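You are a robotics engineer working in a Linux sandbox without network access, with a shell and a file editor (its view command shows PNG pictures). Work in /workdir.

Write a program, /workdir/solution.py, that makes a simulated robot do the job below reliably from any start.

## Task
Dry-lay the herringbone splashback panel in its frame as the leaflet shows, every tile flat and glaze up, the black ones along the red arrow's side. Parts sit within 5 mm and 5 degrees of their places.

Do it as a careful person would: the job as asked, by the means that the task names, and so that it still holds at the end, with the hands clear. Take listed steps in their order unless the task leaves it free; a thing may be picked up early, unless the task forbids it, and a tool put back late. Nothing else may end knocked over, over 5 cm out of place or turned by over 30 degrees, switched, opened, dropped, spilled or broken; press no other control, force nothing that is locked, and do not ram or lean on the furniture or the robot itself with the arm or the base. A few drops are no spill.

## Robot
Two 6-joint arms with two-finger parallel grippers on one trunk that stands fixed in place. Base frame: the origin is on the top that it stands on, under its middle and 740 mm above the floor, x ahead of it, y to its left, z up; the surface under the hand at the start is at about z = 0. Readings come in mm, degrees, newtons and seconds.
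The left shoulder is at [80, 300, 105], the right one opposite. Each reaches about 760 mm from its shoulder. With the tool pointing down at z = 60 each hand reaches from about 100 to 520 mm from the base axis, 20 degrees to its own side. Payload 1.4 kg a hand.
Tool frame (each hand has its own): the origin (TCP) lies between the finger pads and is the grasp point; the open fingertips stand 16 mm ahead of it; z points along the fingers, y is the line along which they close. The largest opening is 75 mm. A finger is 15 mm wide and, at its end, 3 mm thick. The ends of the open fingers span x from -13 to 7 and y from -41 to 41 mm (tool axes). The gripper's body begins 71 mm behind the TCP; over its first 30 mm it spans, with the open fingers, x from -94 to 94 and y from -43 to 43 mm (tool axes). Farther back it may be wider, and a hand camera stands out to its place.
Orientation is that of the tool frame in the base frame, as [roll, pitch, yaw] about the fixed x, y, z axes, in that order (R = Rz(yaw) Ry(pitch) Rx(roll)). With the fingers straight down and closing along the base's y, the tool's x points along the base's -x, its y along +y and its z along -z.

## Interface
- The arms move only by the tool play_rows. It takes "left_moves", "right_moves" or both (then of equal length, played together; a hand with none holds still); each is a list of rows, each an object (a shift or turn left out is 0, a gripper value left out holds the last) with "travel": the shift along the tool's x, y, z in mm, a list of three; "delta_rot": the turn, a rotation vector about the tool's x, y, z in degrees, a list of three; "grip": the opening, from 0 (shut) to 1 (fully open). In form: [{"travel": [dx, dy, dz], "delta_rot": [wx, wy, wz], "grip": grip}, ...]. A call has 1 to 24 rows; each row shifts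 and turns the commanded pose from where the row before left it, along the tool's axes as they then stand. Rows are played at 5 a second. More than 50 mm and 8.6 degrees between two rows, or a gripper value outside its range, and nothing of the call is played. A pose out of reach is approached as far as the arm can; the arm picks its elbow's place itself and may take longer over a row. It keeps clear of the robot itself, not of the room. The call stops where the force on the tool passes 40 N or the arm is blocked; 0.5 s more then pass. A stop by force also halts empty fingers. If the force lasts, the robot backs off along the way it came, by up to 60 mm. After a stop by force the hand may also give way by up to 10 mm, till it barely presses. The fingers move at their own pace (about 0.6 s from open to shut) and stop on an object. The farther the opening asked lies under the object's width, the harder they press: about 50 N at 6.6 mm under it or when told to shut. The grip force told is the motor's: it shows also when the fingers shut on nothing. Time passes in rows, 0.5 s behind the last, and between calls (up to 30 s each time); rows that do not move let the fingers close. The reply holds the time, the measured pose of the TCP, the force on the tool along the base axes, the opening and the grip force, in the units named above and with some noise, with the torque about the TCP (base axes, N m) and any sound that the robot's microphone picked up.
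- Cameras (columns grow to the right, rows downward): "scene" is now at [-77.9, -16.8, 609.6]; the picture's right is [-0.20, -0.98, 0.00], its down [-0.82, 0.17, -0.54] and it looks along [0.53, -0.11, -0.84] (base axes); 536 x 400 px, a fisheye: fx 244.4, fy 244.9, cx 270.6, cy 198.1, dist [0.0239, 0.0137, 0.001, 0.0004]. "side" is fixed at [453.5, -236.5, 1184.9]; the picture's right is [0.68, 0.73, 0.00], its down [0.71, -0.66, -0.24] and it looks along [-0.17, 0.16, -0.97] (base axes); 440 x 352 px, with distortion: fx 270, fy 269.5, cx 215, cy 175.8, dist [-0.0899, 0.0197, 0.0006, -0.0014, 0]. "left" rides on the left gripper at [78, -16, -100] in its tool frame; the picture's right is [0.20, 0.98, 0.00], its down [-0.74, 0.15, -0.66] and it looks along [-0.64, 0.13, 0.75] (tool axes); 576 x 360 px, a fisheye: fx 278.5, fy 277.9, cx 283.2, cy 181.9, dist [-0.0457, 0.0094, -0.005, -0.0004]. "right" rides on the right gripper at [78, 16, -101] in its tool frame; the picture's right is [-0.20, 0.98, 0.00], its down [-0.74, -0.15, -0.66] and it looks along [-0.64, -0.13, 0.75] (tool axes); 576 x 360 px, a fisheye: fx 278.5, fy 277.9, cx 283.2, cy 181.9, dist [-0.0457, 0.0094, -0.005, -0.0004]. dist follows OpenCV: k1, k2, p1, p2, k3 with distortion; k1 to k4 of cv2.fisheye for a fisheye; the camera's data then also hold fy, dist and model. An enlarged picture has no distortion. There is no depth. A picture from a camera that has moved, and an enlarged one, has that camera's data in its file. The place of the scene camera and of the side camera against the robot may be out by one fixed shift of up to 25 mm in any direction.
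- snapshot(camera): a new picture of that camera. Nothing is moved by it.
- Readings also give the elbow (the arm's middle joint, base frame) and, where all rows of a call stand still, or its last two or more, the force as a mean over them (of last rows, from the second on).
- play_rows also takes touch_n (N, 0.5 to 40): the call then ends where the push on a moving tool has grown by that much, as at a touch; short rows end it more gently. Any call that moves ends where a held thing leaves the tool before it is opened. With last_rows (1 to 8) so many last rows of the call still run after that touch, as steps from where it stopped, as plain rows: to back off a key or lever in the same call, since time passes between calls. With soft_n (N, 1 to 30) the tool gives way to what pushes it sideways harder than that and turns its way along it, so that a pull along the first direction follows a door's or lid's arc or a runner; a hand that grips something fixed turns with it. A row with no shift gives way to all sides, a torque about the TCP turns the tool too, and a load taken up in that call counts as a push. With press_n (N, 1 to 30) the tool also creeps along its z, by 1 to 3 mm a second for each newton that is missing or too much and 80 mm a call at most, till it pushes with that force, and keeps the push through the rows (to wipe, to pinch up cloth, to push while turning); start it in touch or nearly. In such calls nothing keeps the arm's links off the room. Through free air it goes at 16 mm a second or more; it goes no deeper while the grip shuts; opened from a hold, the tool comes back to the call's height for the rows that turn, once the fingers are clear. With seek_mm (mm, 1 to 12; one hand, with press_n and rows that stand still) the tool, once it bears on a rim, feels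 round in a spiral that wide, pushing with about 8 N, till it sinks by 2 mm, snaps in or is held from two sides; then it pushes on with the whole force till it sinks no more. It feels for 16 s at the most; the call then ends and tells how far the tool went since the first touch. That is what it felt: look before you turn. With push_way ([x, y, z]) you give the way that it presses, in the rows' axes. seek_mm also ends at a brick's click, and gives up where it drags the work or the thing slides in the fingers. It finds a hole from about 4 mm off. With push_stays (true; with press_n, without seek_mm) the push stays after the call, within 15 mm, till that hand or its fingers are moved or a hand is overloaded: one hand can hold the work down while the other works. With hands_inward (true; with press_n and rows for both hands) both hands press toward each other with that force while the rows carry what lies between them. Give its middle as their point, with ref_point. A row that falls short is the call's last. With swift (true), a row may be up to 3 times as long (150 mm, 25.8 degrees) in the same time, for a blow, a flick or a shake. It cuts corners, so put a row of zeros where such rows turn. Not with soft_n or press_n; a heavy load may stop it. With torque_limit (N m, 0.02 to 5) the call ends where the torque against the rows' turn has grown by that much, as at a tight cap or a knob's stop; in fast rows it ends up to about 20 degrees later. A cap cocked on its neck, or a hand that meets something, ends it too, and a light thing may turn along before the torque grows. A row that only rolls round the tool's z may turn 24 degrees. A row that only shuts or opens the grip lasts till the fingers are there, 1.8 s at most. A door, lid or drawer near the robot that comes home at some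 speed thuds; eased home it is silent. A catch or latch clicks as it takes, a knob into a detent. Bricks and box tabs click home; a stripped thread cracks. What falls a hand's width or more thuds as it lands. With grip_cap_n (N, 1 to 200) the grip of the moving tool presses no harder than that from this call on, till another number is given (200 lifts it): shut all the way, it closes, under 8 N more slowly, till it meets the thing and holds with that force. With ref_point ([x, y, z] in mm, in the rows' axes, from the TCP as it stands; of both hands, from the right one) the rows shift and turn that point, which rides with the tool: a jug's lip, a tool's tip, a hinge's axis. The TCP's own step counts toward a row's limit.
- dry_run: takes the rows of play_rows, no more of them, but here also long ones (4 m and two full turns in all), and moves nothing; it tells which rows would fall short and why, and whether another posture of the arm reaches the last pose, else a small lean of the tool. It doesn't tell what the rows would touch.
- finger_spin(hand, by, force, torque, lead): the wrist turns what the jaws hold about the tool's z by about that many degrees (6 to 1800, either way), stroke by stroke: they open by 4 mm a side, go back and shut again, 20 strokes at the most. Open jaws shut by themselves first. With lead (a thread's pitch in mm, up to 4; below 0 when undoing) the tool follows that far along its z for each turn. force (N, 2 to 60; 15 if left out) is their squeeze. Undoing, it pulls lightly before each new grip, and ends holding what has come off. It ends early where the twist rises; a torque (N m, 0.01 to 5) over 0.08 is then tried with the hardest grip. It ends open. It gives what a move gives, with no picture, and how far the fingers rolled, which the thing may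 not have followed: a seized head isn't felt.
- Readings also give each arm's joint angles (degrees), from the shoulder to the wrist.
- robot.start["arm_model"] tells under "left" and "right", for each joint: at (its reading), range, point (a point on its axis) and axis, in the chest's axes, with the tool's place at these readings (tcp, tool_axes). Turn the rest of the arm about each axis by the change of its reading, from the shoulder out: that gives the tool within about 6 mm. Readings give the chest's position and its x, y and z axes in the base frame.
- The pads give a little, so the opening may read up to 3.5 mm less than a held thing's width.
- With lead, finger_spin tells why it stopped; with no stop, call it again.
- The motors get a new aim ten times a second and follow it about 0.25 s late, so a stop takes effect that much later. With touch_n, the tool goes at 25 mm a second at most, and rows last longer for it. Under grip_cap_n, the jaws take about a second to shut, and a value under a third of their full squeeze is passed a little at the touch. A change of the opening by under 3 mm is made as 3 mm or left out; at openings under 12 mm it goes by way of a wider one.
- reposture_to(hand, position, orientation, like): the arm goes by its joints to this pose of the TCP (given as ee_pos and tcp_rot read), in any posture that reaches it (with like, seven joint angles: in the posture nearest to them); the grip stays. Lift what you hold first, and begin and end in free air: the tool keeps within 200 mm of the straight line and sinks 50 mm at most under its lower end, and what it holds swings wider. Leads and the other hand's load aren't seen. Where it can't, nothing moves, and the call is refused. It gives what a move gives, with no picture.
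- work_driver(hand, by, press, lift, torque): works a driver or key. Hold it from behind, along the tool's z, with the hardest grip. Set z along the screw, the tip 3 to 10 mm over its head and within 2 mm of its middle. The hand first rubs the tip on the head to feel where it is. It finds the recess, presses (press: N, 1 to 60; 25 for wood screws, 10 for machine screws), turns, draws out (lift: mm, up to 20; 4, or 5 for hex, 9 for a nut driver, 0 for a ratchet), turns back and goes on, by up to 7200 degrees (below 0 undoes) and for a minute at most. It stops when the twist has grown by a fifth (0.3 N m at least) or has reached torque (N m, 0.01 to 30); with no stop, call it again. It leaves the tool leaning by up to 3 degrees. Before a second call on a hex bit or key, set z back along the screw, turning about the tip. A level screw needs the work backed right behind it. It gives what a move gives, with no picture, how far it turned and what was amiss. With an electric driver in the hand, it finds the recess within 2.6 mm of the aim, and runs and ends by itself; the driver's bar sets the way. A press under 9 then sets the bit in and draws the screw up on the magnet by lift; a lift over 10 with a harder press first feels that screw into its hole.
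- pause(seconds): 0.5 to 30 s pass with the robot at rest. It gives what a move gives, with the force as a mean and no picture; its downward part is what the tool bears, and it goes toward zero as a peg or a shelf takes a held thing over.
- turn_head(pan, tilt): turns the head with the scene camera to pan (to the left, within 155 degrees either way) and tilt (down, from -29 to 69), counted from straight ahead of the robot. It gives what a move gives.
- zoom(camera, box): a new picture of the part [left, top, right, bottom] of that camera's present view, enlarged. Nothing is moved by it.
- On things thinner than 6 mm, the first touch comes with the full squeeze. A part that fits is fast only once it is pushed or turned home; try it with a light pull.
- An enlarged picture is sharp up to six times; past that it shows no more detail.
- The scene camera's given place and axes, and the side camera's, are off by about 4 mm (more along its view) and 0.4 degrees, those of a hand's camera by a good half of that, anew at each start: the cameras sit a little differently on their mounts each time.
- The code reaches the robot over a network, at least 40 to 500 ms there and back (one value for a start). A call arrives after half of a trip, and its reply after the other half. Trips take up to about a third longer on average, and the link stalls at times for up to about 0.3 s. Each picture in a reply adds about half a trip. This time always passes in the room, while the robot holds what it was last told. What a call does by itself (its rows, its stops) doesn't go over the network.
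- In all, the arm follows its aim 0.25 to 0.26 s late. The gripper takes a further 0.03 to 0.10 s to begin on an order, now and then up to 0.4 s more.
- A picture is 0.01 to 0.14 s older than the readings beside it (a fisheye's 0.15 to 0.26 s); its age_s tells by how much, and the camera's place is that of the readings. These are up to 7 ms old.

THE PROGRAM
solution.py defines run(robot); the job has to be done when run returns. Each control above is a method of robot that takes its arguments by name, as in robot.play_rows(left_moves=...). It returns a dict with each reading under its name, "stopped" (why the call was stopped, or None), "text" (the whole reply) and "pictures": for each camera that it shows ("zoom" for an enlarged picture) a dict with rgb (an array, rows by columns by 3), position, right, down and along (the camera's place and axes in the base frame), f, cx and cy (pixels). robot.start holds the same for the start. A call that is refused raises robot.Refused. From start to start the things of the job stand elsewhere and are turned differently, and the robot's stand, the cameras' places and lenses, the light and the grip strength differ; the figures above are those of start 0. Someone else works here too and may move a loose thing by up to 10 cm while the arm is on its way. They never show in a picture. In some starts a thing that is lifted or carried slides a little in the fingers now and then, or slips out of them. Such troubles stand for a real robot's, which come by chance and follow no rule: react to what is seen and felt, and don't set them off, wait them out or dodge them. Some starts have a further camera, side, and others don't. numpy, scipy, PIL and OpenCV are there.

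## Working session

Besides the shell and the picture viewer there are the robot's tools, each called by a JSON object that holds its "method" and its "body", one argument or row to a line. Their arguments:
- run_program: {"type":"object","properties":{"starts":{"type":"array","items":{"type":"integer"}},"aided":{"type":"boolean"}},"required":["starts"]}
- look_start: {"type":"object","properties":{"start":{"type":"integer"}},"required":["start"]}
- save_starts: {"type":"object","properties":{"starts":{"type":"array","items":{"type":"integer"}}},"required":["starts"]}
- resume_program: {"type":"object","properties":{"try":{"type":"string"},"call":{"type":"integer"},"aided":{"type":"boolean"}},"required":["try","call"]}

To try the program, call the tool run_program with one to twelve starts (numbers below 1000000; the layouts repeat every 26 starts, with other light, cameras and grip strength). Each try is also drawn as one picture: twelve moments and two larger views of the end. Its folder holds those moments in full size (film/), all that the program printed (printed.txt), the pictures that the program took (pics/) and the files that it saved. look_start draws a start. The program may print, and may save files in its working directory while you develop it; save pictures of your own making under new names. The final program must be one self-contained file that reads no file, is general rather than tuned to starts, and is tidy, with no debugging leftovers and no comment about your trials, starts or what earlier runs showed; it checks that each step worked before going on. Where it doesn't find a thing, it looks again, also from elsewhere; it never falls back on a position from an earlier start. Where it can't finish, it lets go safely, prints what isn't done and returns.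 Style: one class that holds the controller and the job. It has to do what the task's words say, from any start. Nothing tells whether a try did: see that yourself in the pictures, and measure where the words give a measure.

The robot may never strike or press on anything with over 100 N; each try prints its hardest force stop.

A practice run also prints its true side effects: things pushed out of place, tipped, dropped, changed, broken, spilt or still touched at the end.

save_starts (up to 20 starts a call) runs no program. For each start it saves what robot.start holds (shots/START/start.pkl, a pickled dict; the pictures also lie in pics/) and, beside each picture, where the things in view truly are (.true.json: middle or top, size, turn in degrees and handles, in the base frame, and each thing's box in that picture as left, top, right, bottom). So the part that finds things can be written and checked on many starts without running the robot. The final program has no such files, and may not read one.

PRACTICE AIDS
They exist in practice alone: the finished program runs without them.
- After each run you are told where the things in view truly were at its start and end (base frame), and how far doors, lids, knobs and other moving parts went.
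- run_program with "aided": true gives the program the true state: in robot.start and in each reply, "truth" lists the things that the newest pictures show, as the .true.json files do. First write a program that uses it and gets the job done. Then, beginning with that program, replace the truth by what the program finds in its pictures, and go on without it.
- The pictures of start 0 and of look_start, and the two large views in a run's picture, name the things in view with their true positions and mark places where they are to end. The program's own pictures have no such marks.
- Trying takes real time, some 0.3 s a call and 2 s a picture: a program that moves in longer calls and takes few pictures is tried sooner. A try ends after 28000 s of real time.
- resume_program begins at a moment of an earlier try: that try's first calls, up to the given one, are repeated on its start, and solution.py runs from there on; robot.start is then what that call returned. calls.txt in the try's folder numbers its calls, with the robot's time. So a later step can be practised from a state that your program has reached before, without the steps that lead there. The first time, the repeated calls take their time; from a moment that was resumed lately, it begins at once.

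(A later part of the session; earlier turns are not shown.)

View /workdir/pics/m0.png

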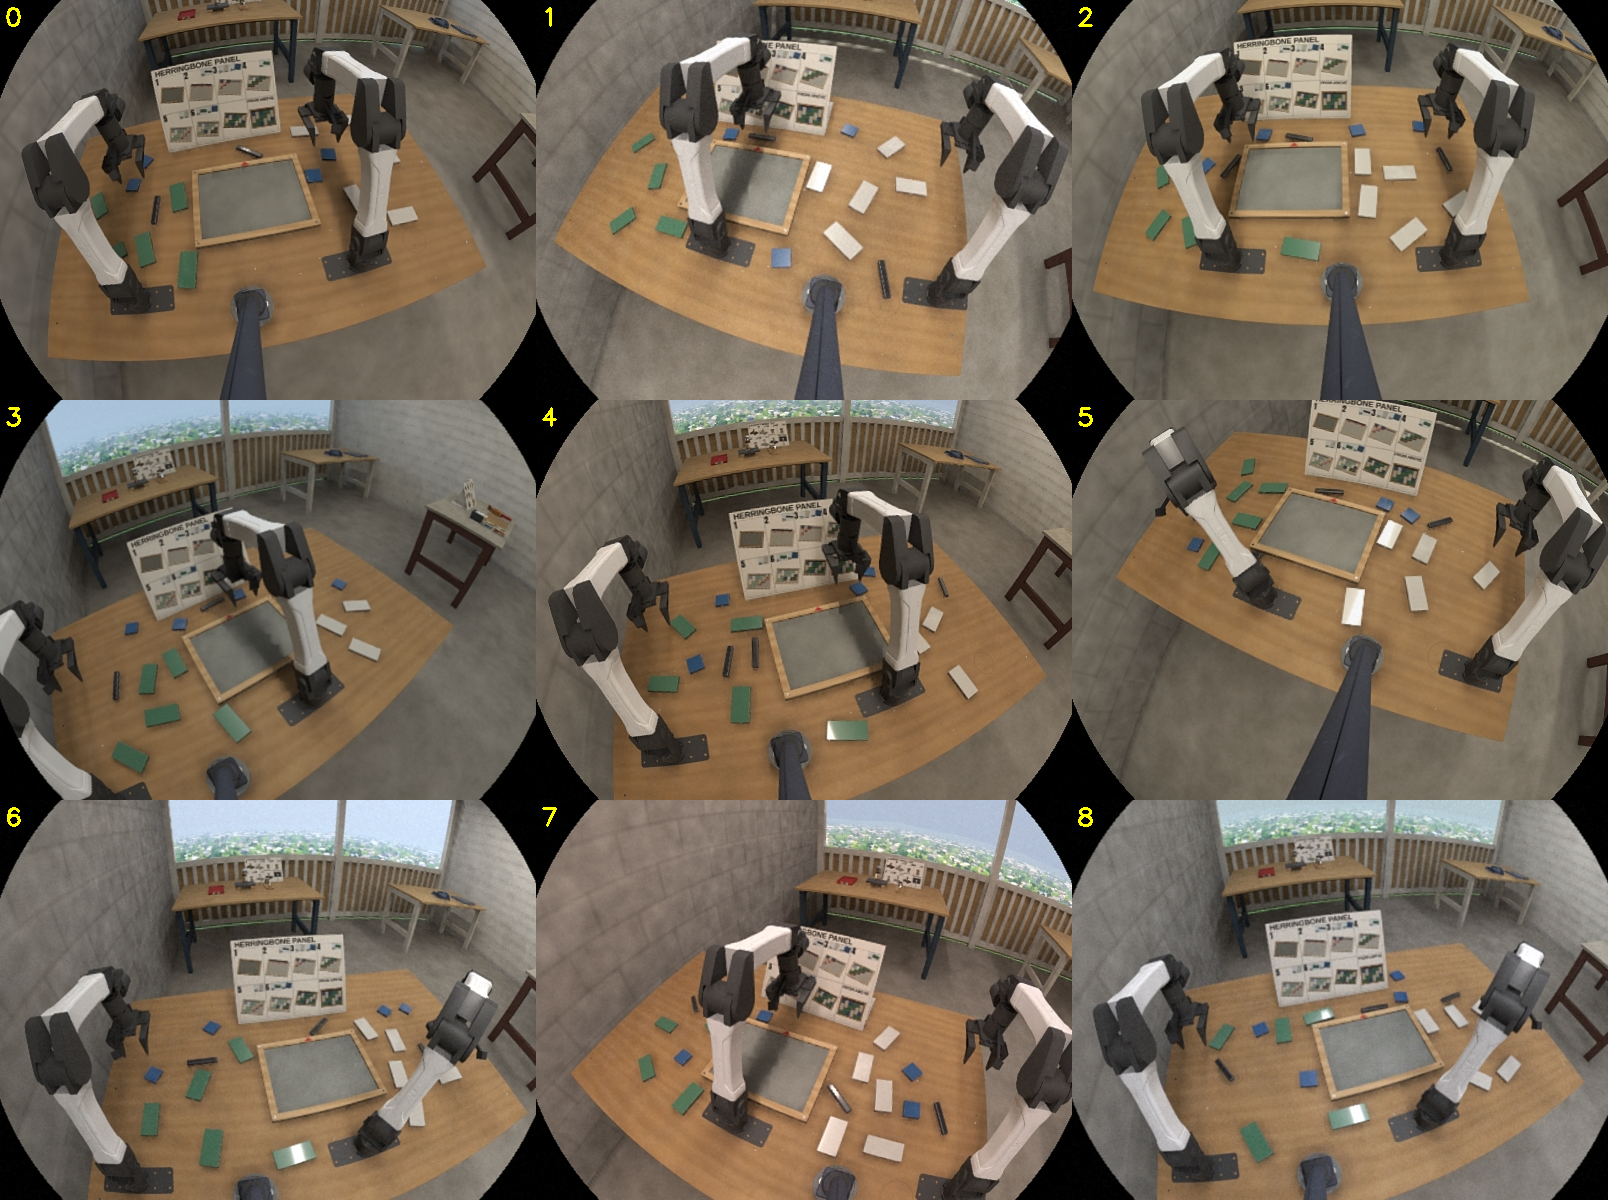

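View /workdir/pics/m9.png

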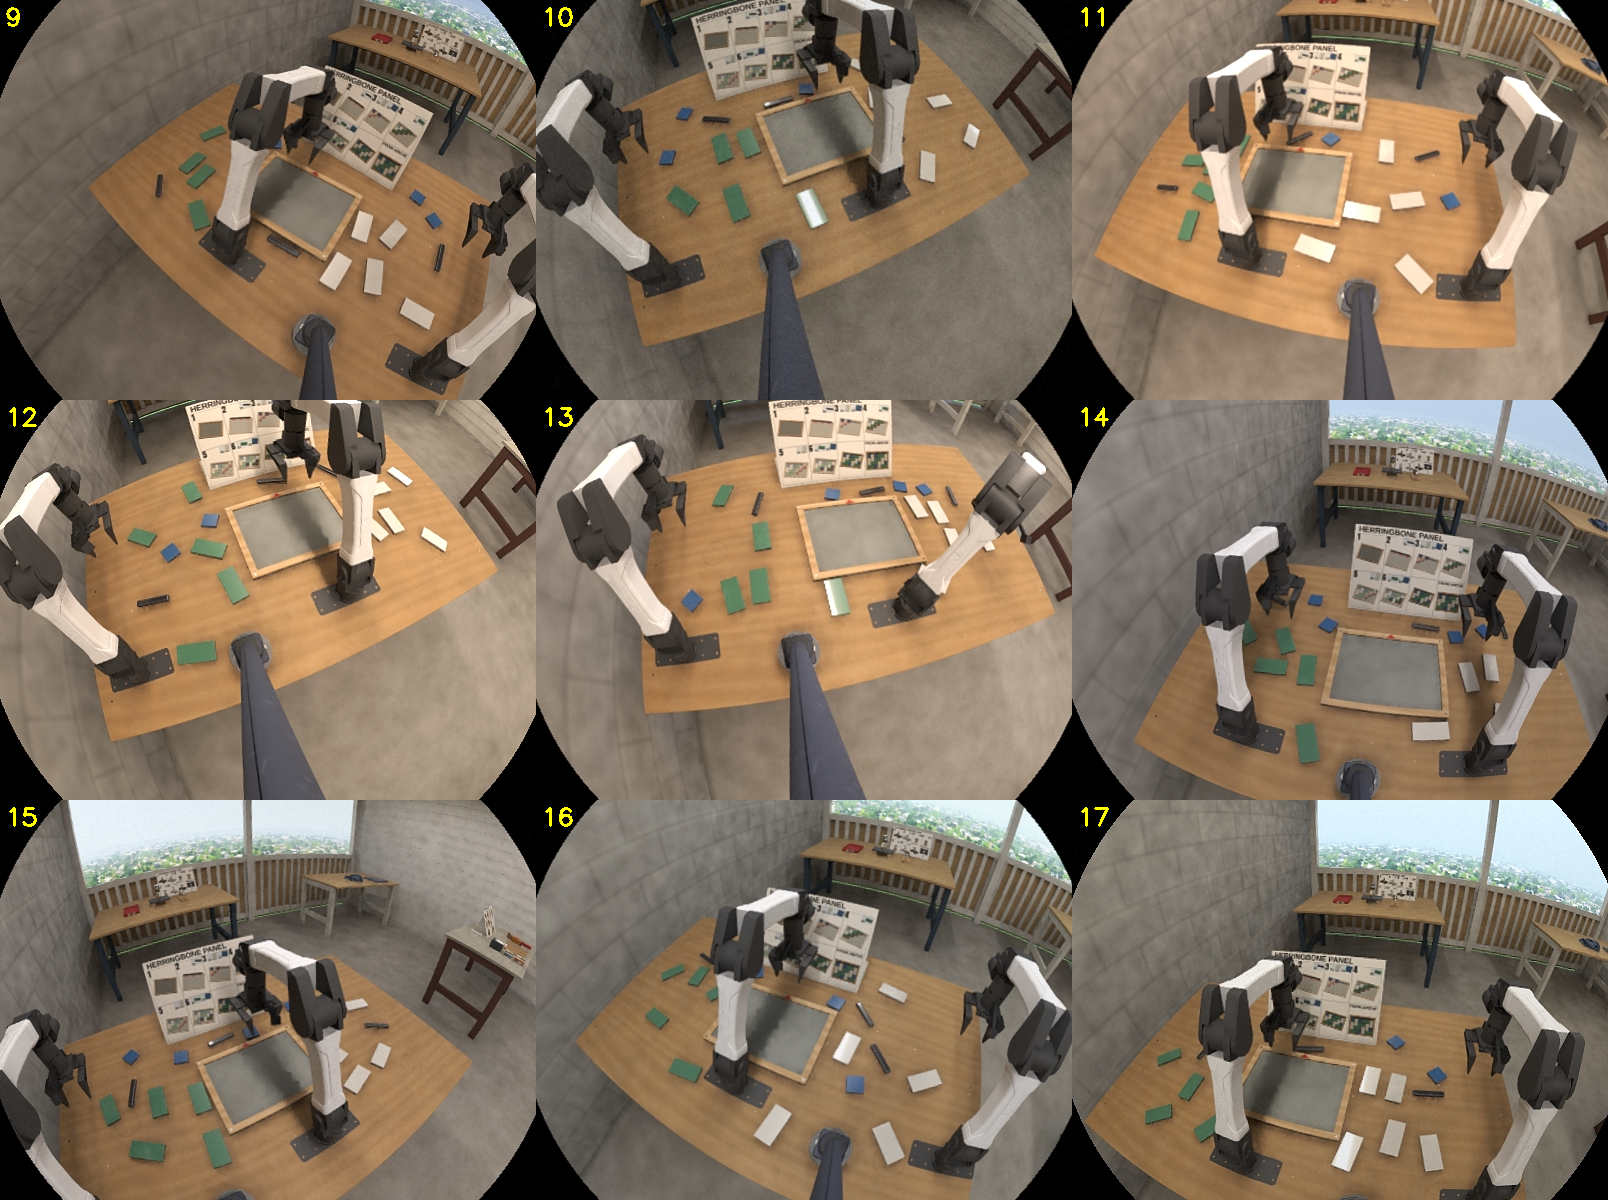

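View /workdir/pics/m18.png

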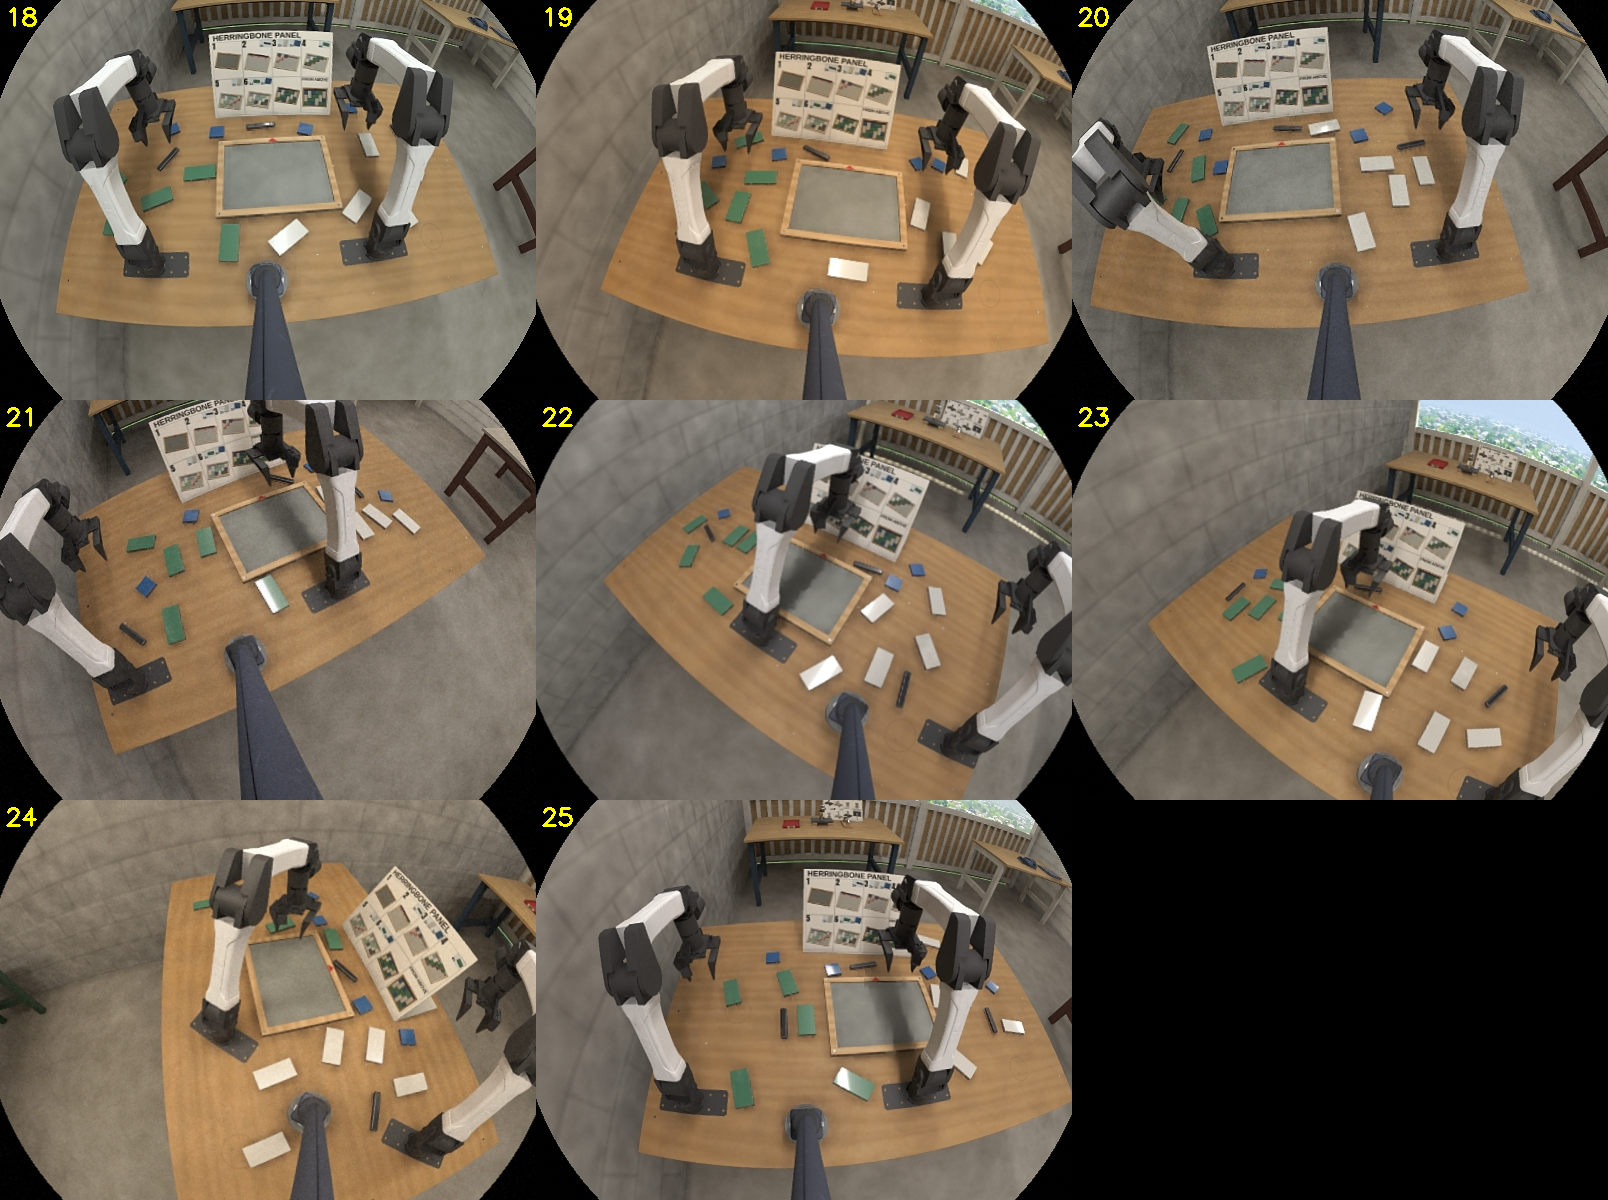

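```bash
cd /workdir; python3 -c "
import pickle,json,glob
for s in range(26):
    d=pickle.load(open(f'shots/{s}/start.pkl','rb'))
    print(s,d['left_ee_pos'],d['left_tcp_rot'],d['right_ee_pos'],d['right_tcp_rot'])
    T={}
    for f in glob.glob(f'shots/{s}/pics/*.true.json'):
        for t in json.load(open(f))['things']:
            T[(t['name'],tuple(t['centre']))]=t
    from collections import Counter
    print('   ',dict(Counter(k[0] for k in T)), set((t['tilt']) for t in T.values()))
"
```

```text
0 [395.0, 297.3, 112.6] [-179.9, -1.9, 180.0] [398.8, -296.3, 118.8] [179.5, -1.5, -180.0]
    {'black pencil tile': 3, 'square blue tile': 4, 'white tile': 5, 'green tile': 4} {0}
1 [395.9, 296.8, 115.5] [-179.8, -1.7, 180.0] [395.8, -297.3, 122.5] [179.8, -1.9, 180.0]
    {'black pencil tile': 3, 'square blue tile': 4, 'white tile': 5, 'green tile': 4} {0}
2 [395.7, 296.7, 113.8] [-179.8, -1.6, -180.0] [397.7, -296.8, 120.8] [179.8, -1.7, -179.9]
    {'black pencil tile': 3, 'square blue tile': 4, 'white tile': 5, 'green tile': 4} {0}
3 [395.2, 297.2, 115.0] [-179.9, -1.7, 180.0] [397.8, -297.3, 120.2] [179.9, -1.7, 179.9]
    {'black pencil tile': 3, 'square blue tile': 4, 'white tile': 5, 'green tile': 4} {0}
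4 [397.0, 297.1, 114.5] [-179.8, -1.4, 179.9] [397.9, -297.1, 121.3] [179.7, -1.6, -179.3]
    {'black pencil tile': 3, 'square blue tile': 4, 'white tile': 5, 'green tile': 4} {0}
5 [187.6, 627.3, 111.0] [179.5, -0.2, -179.9] [397.7, -296.9, 118.7] [179.8, -1.7, 180.0]
    {'black pencil tile': 3, 'square blue tile': 4, 'white tile': 5, 'green tile': 4} {0}
6 [399.0, 296.9, 118.0] [-179.7, -0.8, 180.0] [187.6, -627.8, 120.4] [-179.3, 0.0, 179.9]
    {'black pencil tile': 3, 'square blue tile': 4, 'white tile': 5, 'green tile': 4} {0}
7 [398.9, 297.0, 120.6] [-179.9, -0.9, -180.0] [395.5, -296.9, 123.1] [179.7, -2.0, 180.0]
    {'black pencil tile': 3, 'square blue tile': 4, 'white tile': 5, 'green tile': 4} {0}
8 [398.2, 297.0, 102.1] [-179.8, -1.0, -180.0] [187.8, -628.0, 120.0] [-179.3, 0.0, 179.9]
    {'black pencil tile': 3, 'square blue tile': 4, 'white tile': 5, 'green tile': 4} {0}
9 [397.8, 297.1, 111.7] [-179.8, -1.2, -179.9] [398.1, -296.9, 119.3] [179.8, -1.6, 179.7]
    {'black pencil tile': 3, 'square blue tile': 4, 'white tile': 5, 'green tile': 4} {0}
10 [394.9, 296.8, 115.4] [-179.8, -1.9, 179.9] [396.6, -297.1, 122.1] [179.9, -1.9, -180.0]
    {'black pencil tile': 3, 'square blue tile': 4, 'white tile': 5, 'green tile': 4} {0}
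11 [397.2, 297.5, 113.4] [-179.9, -1.4, -180.0] [398.1, -297.1, 120.2] [179.8, -1.6, -179.8]
    {'black pencil tile': 3, 'square blue tile': 4, 'white tile': 5, 'green tile': 4} {0}
12 [397.6, 297.2, 116.5] [-179.8, -1.1, -180.0] [398.2, -297.2, 120.1] [179.8, -1.6, 180.0]
    {'black pencil tile': 3, 'square blue tile': 4, 'white tile': 5, 'green tile': 4} {0}
13 [394.5, 296.9, 114.1] [-179.8, -2.0, 180.0] [188.0, -627.6, 119.5] [-179.4, 0.2, 179.8]
    {'black pencil tile': 3, 'square blue tile': 4, 'white tile': 5, 'green tile': 4} {0}
14 [398.8, 296.8, 114.8] [-179.8, -1.0, 179.9] [398.1, -296.9, 120.8] [179.8, -1.5, -179.9]
    {'black pencil tile': 3, 'square blue tile': 4, 'white tile': 5, 'green tile': 4} {0}
15 [398.0, 296.8, 119.5] [-179.7, -1.0, 180.0] [396.8, -297.2, 123.8] [179.9, -1.8, 179.9]
    {'black pencil tile': 3, 'square blue tile': 4, 'white tile': 5, 'green tile': 4} {0}
16 [398.2, 296.9, 113.6] [-179.8, -1.1, -180.0] [397.7, -297.0, 120.3] [179.8, -1.6, 180.0]
    {'black pencil tile': 3, 'square blue tile': 4, 'white tile': 5, 'green tile': 4} {0}
17 [396.8, 296.3, 108.0] [-179.7, -1.4, 179.9] [398.0, -296.9, 120.6] [179.8, -1.6, -179.9]
    {'black pencil tile': 3, 'square blue tile': 4, 'white tile': 5, 'green tile': 4} {0}
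18 [396.8, 297.0, 113.8] [-179.8, -1.5, -180.0] [397.6, -297.2, 121.0] [179.8, -1.8, -180.0]
    {'black pencil tile': 3, 'square blue tile': 4, 'white tile': 5, 'green tile': 4} {0}
19 [397.8, 297.1, 103.1] [-179.8, -1.1, 180.0] [398.3, -296.9, 120.2] [179.8, -1.6, -180.0]
    {'black pencil tile': 3, 'square blue tile': 4, 'white tile': 5, 'green tile': 4} {0}
20 [215.7, 514.2, 112.6] [179.4, 0.1, 180.0] [398.0, -296.8, 120.2] [179.8, -1.6, -179.9]
    {'black pencil tile': 3, 'square blue tile': 4, 'white tile': 5, 'green tile': 4} {0}
21 [394.7, 297.2, 113.9] [-179.8, -1.9, 180.0] [398.1, -297.6, 120.0] [179.9, -1.6, 179.9]
    {'black pencil tile': 3, 'square blue tile': 4, 'white tile': 5, 'green tile': 4} {0}
22 [396.8, 296.8, 113.6] [-179.8, -1.4, 180.0] [398.1, -296.9, 120.4] [179.8, -1.5, 179.7]
    {'black pencil tile': 3, 'square blue tile': 4, 'white tile': 5, 'green tile': 4} {0}
23 [397.4, 296.9, 113.5] [-179.8, -1.3, -180.0] [397.9, -297.2, 120.7] [179.8, -1.7, 179.9]
    {'black pencil tile': 3, 'square blue tile': 4, 'white tile': 5, 'green tile': 4} {0}
24 [396.9, 296.8, 113.4] [-179.7, -1.3, -180.0] [398.1, -296.9, 120.3] [179.8, -1.7, 180.0]
    {'black pencil tile': 3, 'square blue tile': 4, 'white tile': 5, 'green tile': 4} {0}
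25 [395.2, 296.5, 113.4] [-179.7, -1.8, 180.0] [397.8, -297.2, 120.3] [179.8, -1.7, -179.9]
    {'black pencil tile': 3, 'square blue tile': 4, 'white tile': 5, 'green tile': 4} {0}
```

```bash
cd /workdir; cat > solution.py <<'E'
import numpy as np, cv2
def run(robot):
    print(robot.start.keys())
    r=robot.turn_head(pan=-4,tilt=45)
    print(r['text'])
    r=robot.snapshot(camera='scene')
    p=r['pictures']['scene']
    def proj(P):
        d=np.array(P,float)-p['position']
        c=np.array([d@p['right'],d@p['down'],d@p['along']])
        q,_=cv2.fisheye.projectPoints(c.reshape(1,1,3),np.zeros(3),np.zeros(3),np.array([[p['f'],0,p['cx']],[0,p['fy'],p['cy']],[0,0,1]]),np.array(p['dist']))
        return q.ravel()
    for box in ([200,95,345,205],[205,105,275,160],[270,105,340,160],[205,145,275,200],[270,145,340,200],[300,155,340,195],[190,180,360,300]):
        r=robot.zoom(camera='scene',box=box)
        print(r['text']); z=r['pictures']['zoom']; print({k:(v if k!='rgb' else v.shape) for k,v in z.items()})
E
```

```text
(no output)
```

{"method": "run_program", "body": {
  "starts": [18],
  "aided": true
}}

```text
start 18: the program ran to its end; ended at 5 s after 9 calls; force stops 0; side effects: none; picture: runs/004_start18/film.png
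truly, at the start (base frame, mm): black pencil tile middle [519.0, -15.0, 8.0], turned -88.0 degrees; black pencil tile middle [464.0, -520.0, 8.0], turned 9.0 degrees; black pencil tile middle [406.0, 297.0, 8.0], turned -34.0 degrees; square blue tile middle [604.0, -365.0, 6.0], turned -91.0 degrees; white tile middle [417.0, -379.0, 6.0], turned 0.0 degrees; white tile middle [190.0, -275.0, 6.0], turned -45.0 degrees; square blue tile middle [494.0, -168.0, 6.0], turned -110.0 degrees; green tile middle [359.0, 493.0, 6.0], turned -131.0 degrees; green tile middle [341.0, 182.0, 6.0], turned 91.0 degrees; green tile middle [172.0, 437.0, 6.0], turned -94.0 degrees; green tile middle [260.0, 315.0, 6.0], turned 109.0 degrees; white tile middle [307.0, -508.0, 6.0], turned 52.0 degrees; white tile middle [158.0, -421.0, 6.0], turned 21.0 degrees; white tile middle [117.0, -65.0, 6.0], turned 125.0 degrees; square blue tile middle [545.0, 305.0, 6.0], turned -159.0 degrees; square blue tile middle [507.0, 136.0, 6.0], turned -92.0 degrees
truly, at the end (base frame, mm): black pencil tile middle [519.0, -15.0, 8.0], turned -88.0 degrees; black pencil tile middle [464.0, -520.0, 8.0], turned 9.0 degrees; black pencil tile middle [406.0, 297.0, 8.0], turned -34.0 degrees; square blue tile middle [604.0, -365.0, 6.0], turned -91.0 degrees; white tile middle [417.0, -379.0, 6.0], turned 0.0 degrees; white tile middle [190.0, -275.0, 6.0], turned -45.0 degrees; square blue tile middle [494.0, -168.0, 6.0], turned -110.0 degrees; green tile middle [359.0, 493.0, 6.0], turned -131.0 degrees; green tile middle [341.0, 182.0, 6.0], turned 91.0 degrees; green tile middle [172.0, 437.0, 6.0], turned -94.0 degrees; green tile middle [260.0, 315.0, 6.0], turned 109.0 degrees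; white tile middle [307.0, -508.0, 6.0], turned 52.0 degrees; white tile middle [158.0, -421.0, 6.0], turned 21.0 degrees; white tile middle [117.0, -65.0, 6.0], turned 125.0 degrees; square blue tile middle [545.0, 305.0, 6.0], turned -159.0 degrees; square blue tile middle [507.0, 136.0, 6.0], turned -92.0 degrees
ight_ee_pos: [397.5, -297.0, 121.0]
right_tcp_rot: [179.8, -1.8, -180.0]
right_force: [0.1, 0.3, 0.2]
right_wrist_torque: [0.0, 0.03, 0.01]
right_width: 75.1
right_grasp_force: 0.2
right_joint angles: [0.3, 26.4, 0.0, 73.1, 82.2, 89.8, 0.4]
right_elbow: [196.9, -299.0, 341.1]
chest position: [-0.0, 0.1, 105.1]
chest axes: [[1.0, 0.0, 0.0], [0.0, 1.0, 0.0], [0.0, 0.0, 1.0]]
head pan, tilt: [-3.9, 45.1]
3.40 times; it has an f, cx and cy of its own
{'position': array([-60.5,  -6.9, 629.3]), 'right': array([-0.0687, -0.9976,  0.    ]), 'down': array([-0.7067,  0.0487, -0.7059]), 'along': array([ 0.7042, -0.0485, -0.7083]), 'f': 829.8, 'cx': 260.4, 'cy': 446.2, 'age_s': 0.176, 'rgb': (536, 536, 3)}
7.16 times; it has an f, cx and cy of its own
{'position': array([-60.5,  -6.9, 629.3]), 'right': array([-0.0687, -0.9976,  0.    ]), 'down': array([-0.7067,  0.0487, -0.7059]), 'along': array([ 0.7042, -0.0485, -0.7083]), 'f': 1749.6, 'cx': 502.8, 'cy': 761.4, 'age_s': 0.198, 'rgb': (536, 536, 3)}
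7.12 times; it has an f, cx and cy of its own
{'position': array([-60.5,  -6.9, 629.3]), 'right': array([-0.0687, -0.9976,  0.    ]), 'down': array([-0.7067,  0.0487, -0.7059]), 'along': array([ 0.7042, -0.0485, -0.7083]), 'f': 1740.9, 'cx': 4.3, 'cy': 759.8, 'age_s': 0.196, 'rgb': (536, 536, 3)}
7.38 times; it has an f, cx and cy of its own
{'position': array([-60.5,  -6.9, 629.3]), 'right': array([-0.0687, -0.9976,  0.    ]), 'down': array([-0.7067,  0.0487, -0.7059]), 'along': array([ 0.7042, -0.0485, -0.7083]), 'f': 1803.7, 'cx': 502.6, 'cy': 463.5, 'age_s': 0.174, 'rgb': (536, 536, 3)}
7.35 times; it has an f, cx and cy of its own
{'position': array([-60.5,  -6.9, 629.3]), 'right': array([-0.0687, -0.9976,  0.    ]), 'down': array([-0.7067,  0.0487, -0.7059]), 'along': array([ 0.7042, -0.0485, -0.7083]), 'f': 1797.5, 'cx': 4.4, 'cy': 463.3, 'age_s': 0.173, 'rgb': (536, 536, 3)}
8.18 times; it has an f, cx and cy of its own
{'position': array([-60.5,  -6.9, 629.3]), 'right': array([-0.0687, -0.9976,  0.    ]), 'down': array([-0.7067,  0.0487, -0.7059]), 'along': array([ 0.7042, -0.0485, -0.7083]), 'f': 1999.5, 'cx': -147.2, 'cy': 462.8, 'age_s': 0.185, 'rgb': (536, 536, 3)}
2.87 times; it has an f, cx and cy of its own
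{'position': array([-60.5,  -6.9, 629.3]), 'right': array([-0.0687, -0.9976,  0.    ]), 'down': array([-0.7067,  0.0487, -0.7059]), 'along': array([ 0.7042, -0.0485, -0.7083]), 'f': 700.8, 'cx': 252.8, 'cy': 133.8, 'age_s': 0.173, 'rgb': (536, 536, 3)}
```

```bash
cd /workdir; ls runs/004_start18 runs/004_start18/*/; head -5 runs/004_start18/printed.txt; cd runs/004_start18/pics; python3 -c "
import cv2,glob,numpy as np
f=sorted(glob.glob('*zoom*.png'));print(f)
i=[cv2.imread(x) for x in f]
cv2.imwrite('/workdir/pics/z.png',np.vstack([np.hstack([i[1],i[2],i[0]]),np.hstack([i[3],i[4],i[5]])]))
"
```

```text
runs/004_start18:
calls.txt
film
film.png
pics
printed.txt
solution.py

runs/004_start18/film/:
00_0s.png
01_0s.png
02_0s.png
03_2s.png
04_2s.png
05_2s.png
06_2s.png
07_2s.png
08_2s.png
09_5s.png
10_5s.png
11_5s.png

runs/004_start18/pics/:
000_left.json
000_left.png
000_right.json
000_right.png
000_scene.json
000_scene.png
000_side.json
000_side.png
002_scene.json
002_scene.png
003_zoom.json
003_zoom.png
004_zoom.json
004_zoom.png
005_zoom.json
005_zoom.png
006_zoom.json
006_zoom.png
007_zoom.json
007_zoom.png
008_zoom.json
008_zoom.png
009_zoom.json
009_zoom.png
dict_keys(['stopped', 'text', 'time', 'left_ee_pos', 'left_tcp_rot', 'left_force', 'left_wrist_torque', 'left_width', 'left_grasp_force', 'left_joint angles', 'left_elbow', 'right_ee_pos', 'right_tcp_rot', 'right_force', 'right_wrist_torque', 'right_width', 'right_grasp_force', 'right_joint angles', 'right_elbow', 'chest position', 'chest axes', 'head pan, tilt', 'truth', 'pictures', 'arm_model'])
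time: 1.4
left_ee_pos: [396.7, 296.9, 113.8]
left_tcp_rot: [-179.8, -1.5, 179.9]
left_force: [0.4, -0.2, 0.1]
['003_zoom.png', '004_zoom.png', '005_zoom.png', '006_zoom.png', '007_zoom.png', '008_zoom.png', '009_zoom.png']
```

View /workdir/pics/z.png

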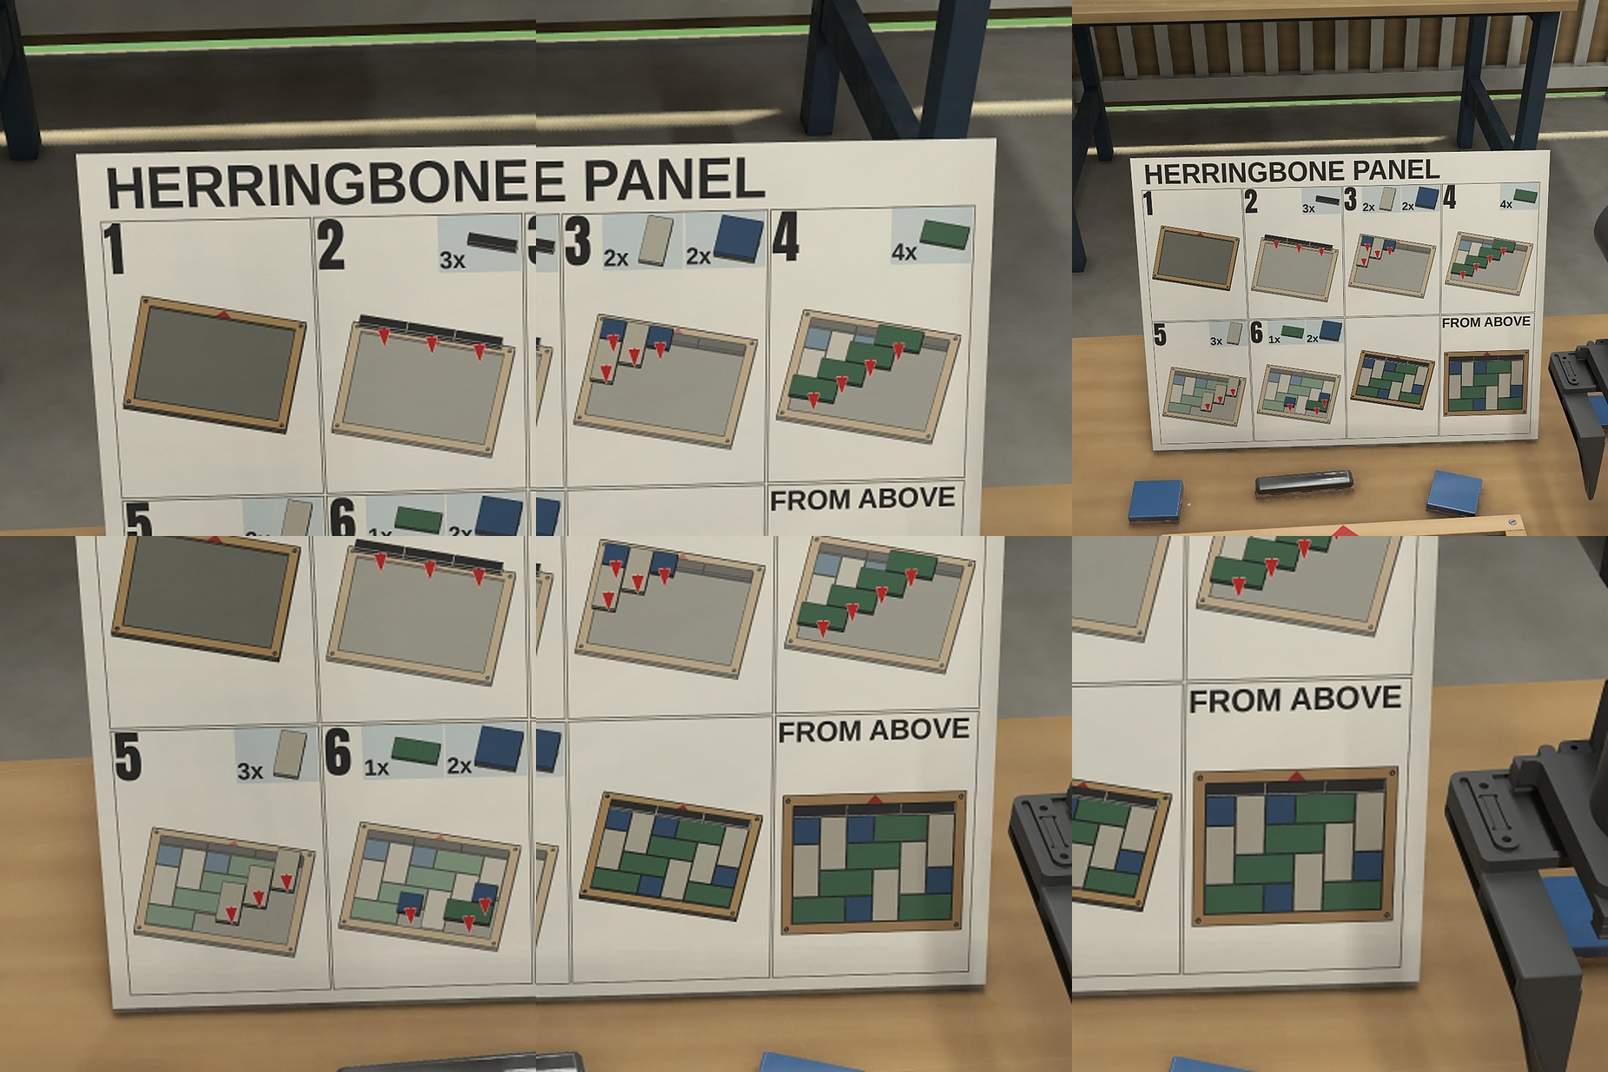

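View /workdir/runs/004_start18/film.png

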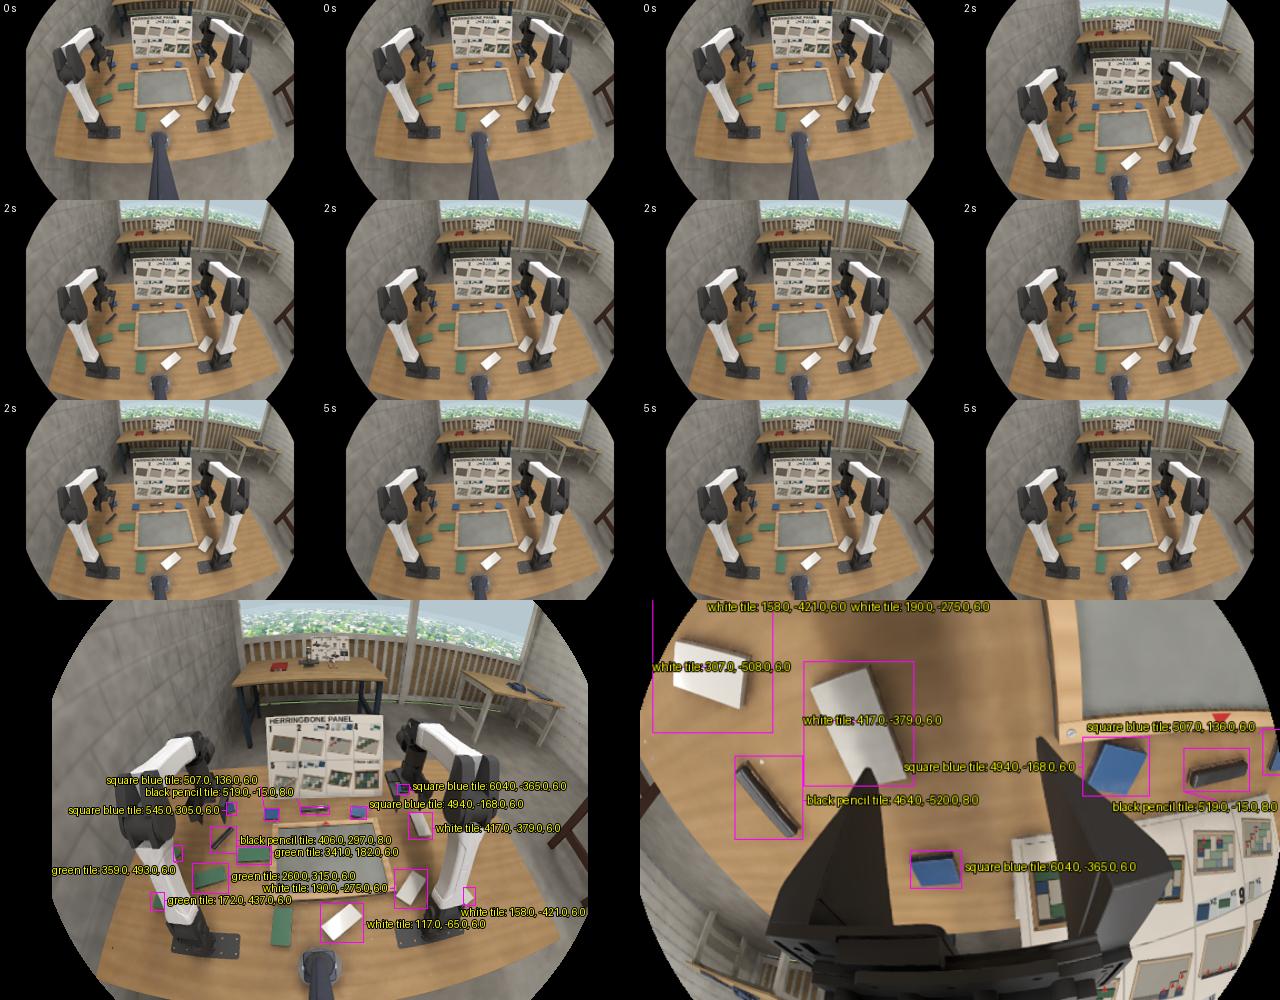

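```bash
cd /workdir; cat > solution.py <<'E'
import numpy as np, cv2, time
from scipy.spatial.transform import Rotation as Rot
def pose(r,h):
    return np.array(r[h+'_ee_pos'],float), Rot.from_euler('xyz',r[h+'_tcp_rot'],degrees=True).as_matrix()
def down(yaw):
    return Rot.from_euler('xyz',[180,0,180+yaw],degrees=True).as_matrix()
def rows(p0,R0,p1,R1,step=30,**kw):
    rv=Rot.from_matrix(R0.T@R1).as_rotvec()
    n=int(max(1,np.ceil(np.linalg.norm(p1-p0)/step),np.ceil(np.degrees(np.linalg.norm(rv))/8)))
    out=[];R=R0
    for i in range(n):
        out.append(dict(travel=(R.T@(p1-p0)/n).tolist(),delta_rot=np.degrees(rv/n).tolist(),**kw))
        R=R@Rot.from_rotvec(rv/n).as_matrix()
    return out
def run(robot):
    r=robot.start
    for box in ([210,130,280,180],[280,170,350,225],[210,170,280,225],[260,210,320,260],[240,115,285,140],[205,215,255,265]):
        robot.zoom(camera='scene',box=box)
    p,R=pose(r,'right')
    for tgt,yaw in (([330,-100,150],0),([417,-379,60],0),([417,-379,30],90)):
        p1=np.array(tgt,float);R1=down(yaw)
        t=time.time()
        r=robot.play_rows(right_moves=rows(p,R,p1,R1))
        print(time.time()-t,r['text'],list(r['pictures']))
        p,R=p1,R1
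        r=robot.pause(seconds=0.5); print(r['right_ee_pos'],r['right_tcp_rot'],r['right_force'])
        t=time.time()
        robot.snapshot(camera='right')
        print(time.time()-t)
        r=robot.zoom(camera='right',box=[140,0,430,200])
        z=r['pictures']['zoom']; print({k:(v if k!='rgb' else v.shape) for k,v in z.items()})
    print(robot.dry_run(right_moves=[dict(travel=[0,0,0],delta_rot=[0,0,-90]),dict(travel=[0,0,0],delta_rot=[0,0,300])]))
E
```

```text
(no output)
```

{"method": "run_program", "body": {
  "starts": [18],
  "aided": true
}}

```text
start 18: the program ran to its end; ended at 18 s after 19 calls; force stops 0; side effects: none; picture: runs/005_start18/film.png
truly, at the start (base frame, mm): black pencil tile middle [519.0, -15.0, 8.0], turned -88.0 degrees; black pencil tile middle [464.0, -520.0, 8.0], turned 9.0 degrees; black pencil tile middle [406.0, 297.0, 8.0], turned -34.0 degrees; square blue tile middle [604.0, -365.0, 6.0], turned -91.0 degrees; white tile middle [417.0, -379.0, 6.0], turned 0.0 degrees; white tile middle [190.0, -275.0, 6.0], turned -45.0 degrees; square blue tile middle [494.0, -168.0, 6.0], turned -110.0 degrees; green tile middle [359.0, 493.0, 6.0], turned -131.0 degrees; green tile middle [341.0, 182.0, 6.0], turned 91.0 degrees; green tile middle [172.0, 437.0, 6.0], turned -94.0 degrees; green tile middle [260.0, 315.0, 6.0], turned 109.0 degrees; white tile middle [307.0, -508.0, 6.0], turned 52.0 degrees; white tile middle [158.0, -421.0, 6.0], turned 21.0 degrees; white tile middle [117.0, -65.0, 6.0], turned 125.0 degrees; square blue tile middle [545.0, 305.0, 6.0], turned -159.0 degrees; square blue tile middle [507.0, 136.0, 6.0], turned -92.0 degrees
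truly, at the end (base frame, mm): black pencil tile middle [519.0, -15.0, 8.0], turned -88.0 degrees; black pencil tile middle [464.0, -520.0, 8.0], turned 9.0 degrees; black pencil tile middle [406.0, 297.0, 8.0], turned -34.0 degrees; square blue tile middle [604.0, -365.0, 6.0], turned -91.0 degrees; white tile middle [417.0, -379.0, 6.0], turned 0.0 degrees; white tile middle [190.0, -275.0, 6.0], turned -45.0 degrees; square blue tile middle [494.0, -168.0, 6.0], turned -110.0 degrees; green tile middle [359.0, 493.0, 6.0], turned -131.0 degrees; green tile middle [341.0, 182.0, 6.0], turned 91.0 degrees; green tile middle [172.0, 437.0, 6.0], turned -94.0 degrees; green tile middle [260.0, 315.0, 6.0], turned 109.0 degrees; white tile middle [307.0, -508.0, 6.0], turned 52.0 degrees; white tile middle [158.0, -421.0, 6.0], turned 21.0 degrees; white tile middle [117.0, -65.0, 6.0], turned 125.0 degrees; square blue tile middle [545.0, 305.0, 6.0], turned -159.0 degrees; square blue tile middle [507.0, 136.0, 6.0], turned -92.0 degrees
0 mm and 68.0 degrees; another posture of the arm reaches the last pose)', 'right hand would fall short': 'row 1, 2 (row 1: joint 6 at its end (1 is at the shoulder); short by 1.0 mm and 68.0 degrees; another posture of the arm reaches the last pose)', 'truth': [{'name': 'black pencil tile', 'centre': [519.0, -15.0, 8.0], 'size': [103.0, 21.0, 16.0], 'yaw': -88.0, 'tilt': 0, 'foot_top_z': [0.0, 16.0]}, {'name': 'black pencil tile', 'centre': [464.0, -520.0, 8.0], 'size': [103.0, 21.0, 16.0], 'yaw': 9.0, 'tilt': 0, 'foot_top_z': [0.0, 16.0]}, {'name': 'black pencil tile', 'centre': [406.0, 297.0, 8.0], 'size': [103.0, 21.0, 16.0], 'yaw': -34.0, 'tilt': 0, 'foot_top_z': [0.0, 16.0]}, {'name': 'square blue tile', 'centre': [604.0, -365.0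, 6.0], 'size': [51.0, 51.0, 12.0], 'yaw': -91.0, 'tilt': 0, 'foot_top_z': [0.0, 12.0]}, {'name': 'white tile', 'centre': [417.0, -379.0, 6.0], 'size': [103.0, 51.0, 12.0], 'yaw': 0.0, 'tilt': 0, 'foot_top_z': [0.0, 12.0]}, {'name': 'white tile', 'centre': [190.0, -275.0, 6.0], 'size': [103.0, 51.0, 12.0], 'yaw': -45.0, 'tilt': 0, 'foot_top_z': [0.0, 12.0]}, {'name': 'square blue tile', 'centre': [494.0, -168.0, 6.0], 'size': [51.0, 51.0, 12.0], 'yaw': -110.0, 'tilt': 0, 'foot_top_z': [0.0, 12.0]}, {'name': 'green tile', 'centre': [359.0, 493.0, 6.0], 'size': [103.0, 51.0, 12.0], 'yaw': -131.0, 'tilt': 0, 'foot_top_z': [0.0, 12.0]}, {'name': 'green tile', 'centre': [341.0, 182.0, 6.0], 'size': [103.0, 51.0, 12.0], 'yaw': 91.0, 'tilt': 0, 'foot_top_z': [0.0, 12.0]}, {'name': 'green tile', 'centre': [172.0, 437.0, 6.0], 'size': [103.0, 51.0, 12.0], 'yaw': -94.0, 'tilt': 0, 'foot_top_z': [0.0, 12.0]}, {'name': 'green tile', 'centre': [260.0, 315.0, 6.0], 'size': [103.0, 51.0, 12.0], 'yaw': 109.0, 'tilt': 0, 'foot_top_z': [0.0, 12.0]}, {'name': 'white tile', 'centre': [307.0, -508.0, 6.0], 'size': [103.0, 51.0, 12.0], 'yaw': 52.0, 'tilt': 0, 'foot_top_z': [0.0, 12.0]}, {'name': 'white tile', 'centre': [158.0, -421.0, 6.0], 'size': [103.0, 51.0, 12.0], 'yaw': 21.0, 'tilt': 0, 'foot_top_z': [0.0, 12.0]}, {'name': 'white tile', 'centre': [117.0, -65.0, 6.0], 'size': [103.0, 51.0, 12.0], 'yaw': 125.0, 'tilt': 0, 'foot_top_z': [0.0, 12.0]}, {'name': 'square blue tile', 'centre': [545.0, 305.0, 6.0], 'size': [51.0, 51.0, 12.0], 'yaw': -159.0, 'tilt': 0, 'foot_top_z': [0.0, 12.0]}, {'name': 'square blue tile', 'centre': [507.0, 136.0, 6.0], 'size': [51.0, 51.0, 12.0], 'yaw': -92.0, 'tilt': 0, 'foot_top_z': [0.0, 12.0]}], 'pictures': {}}
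```

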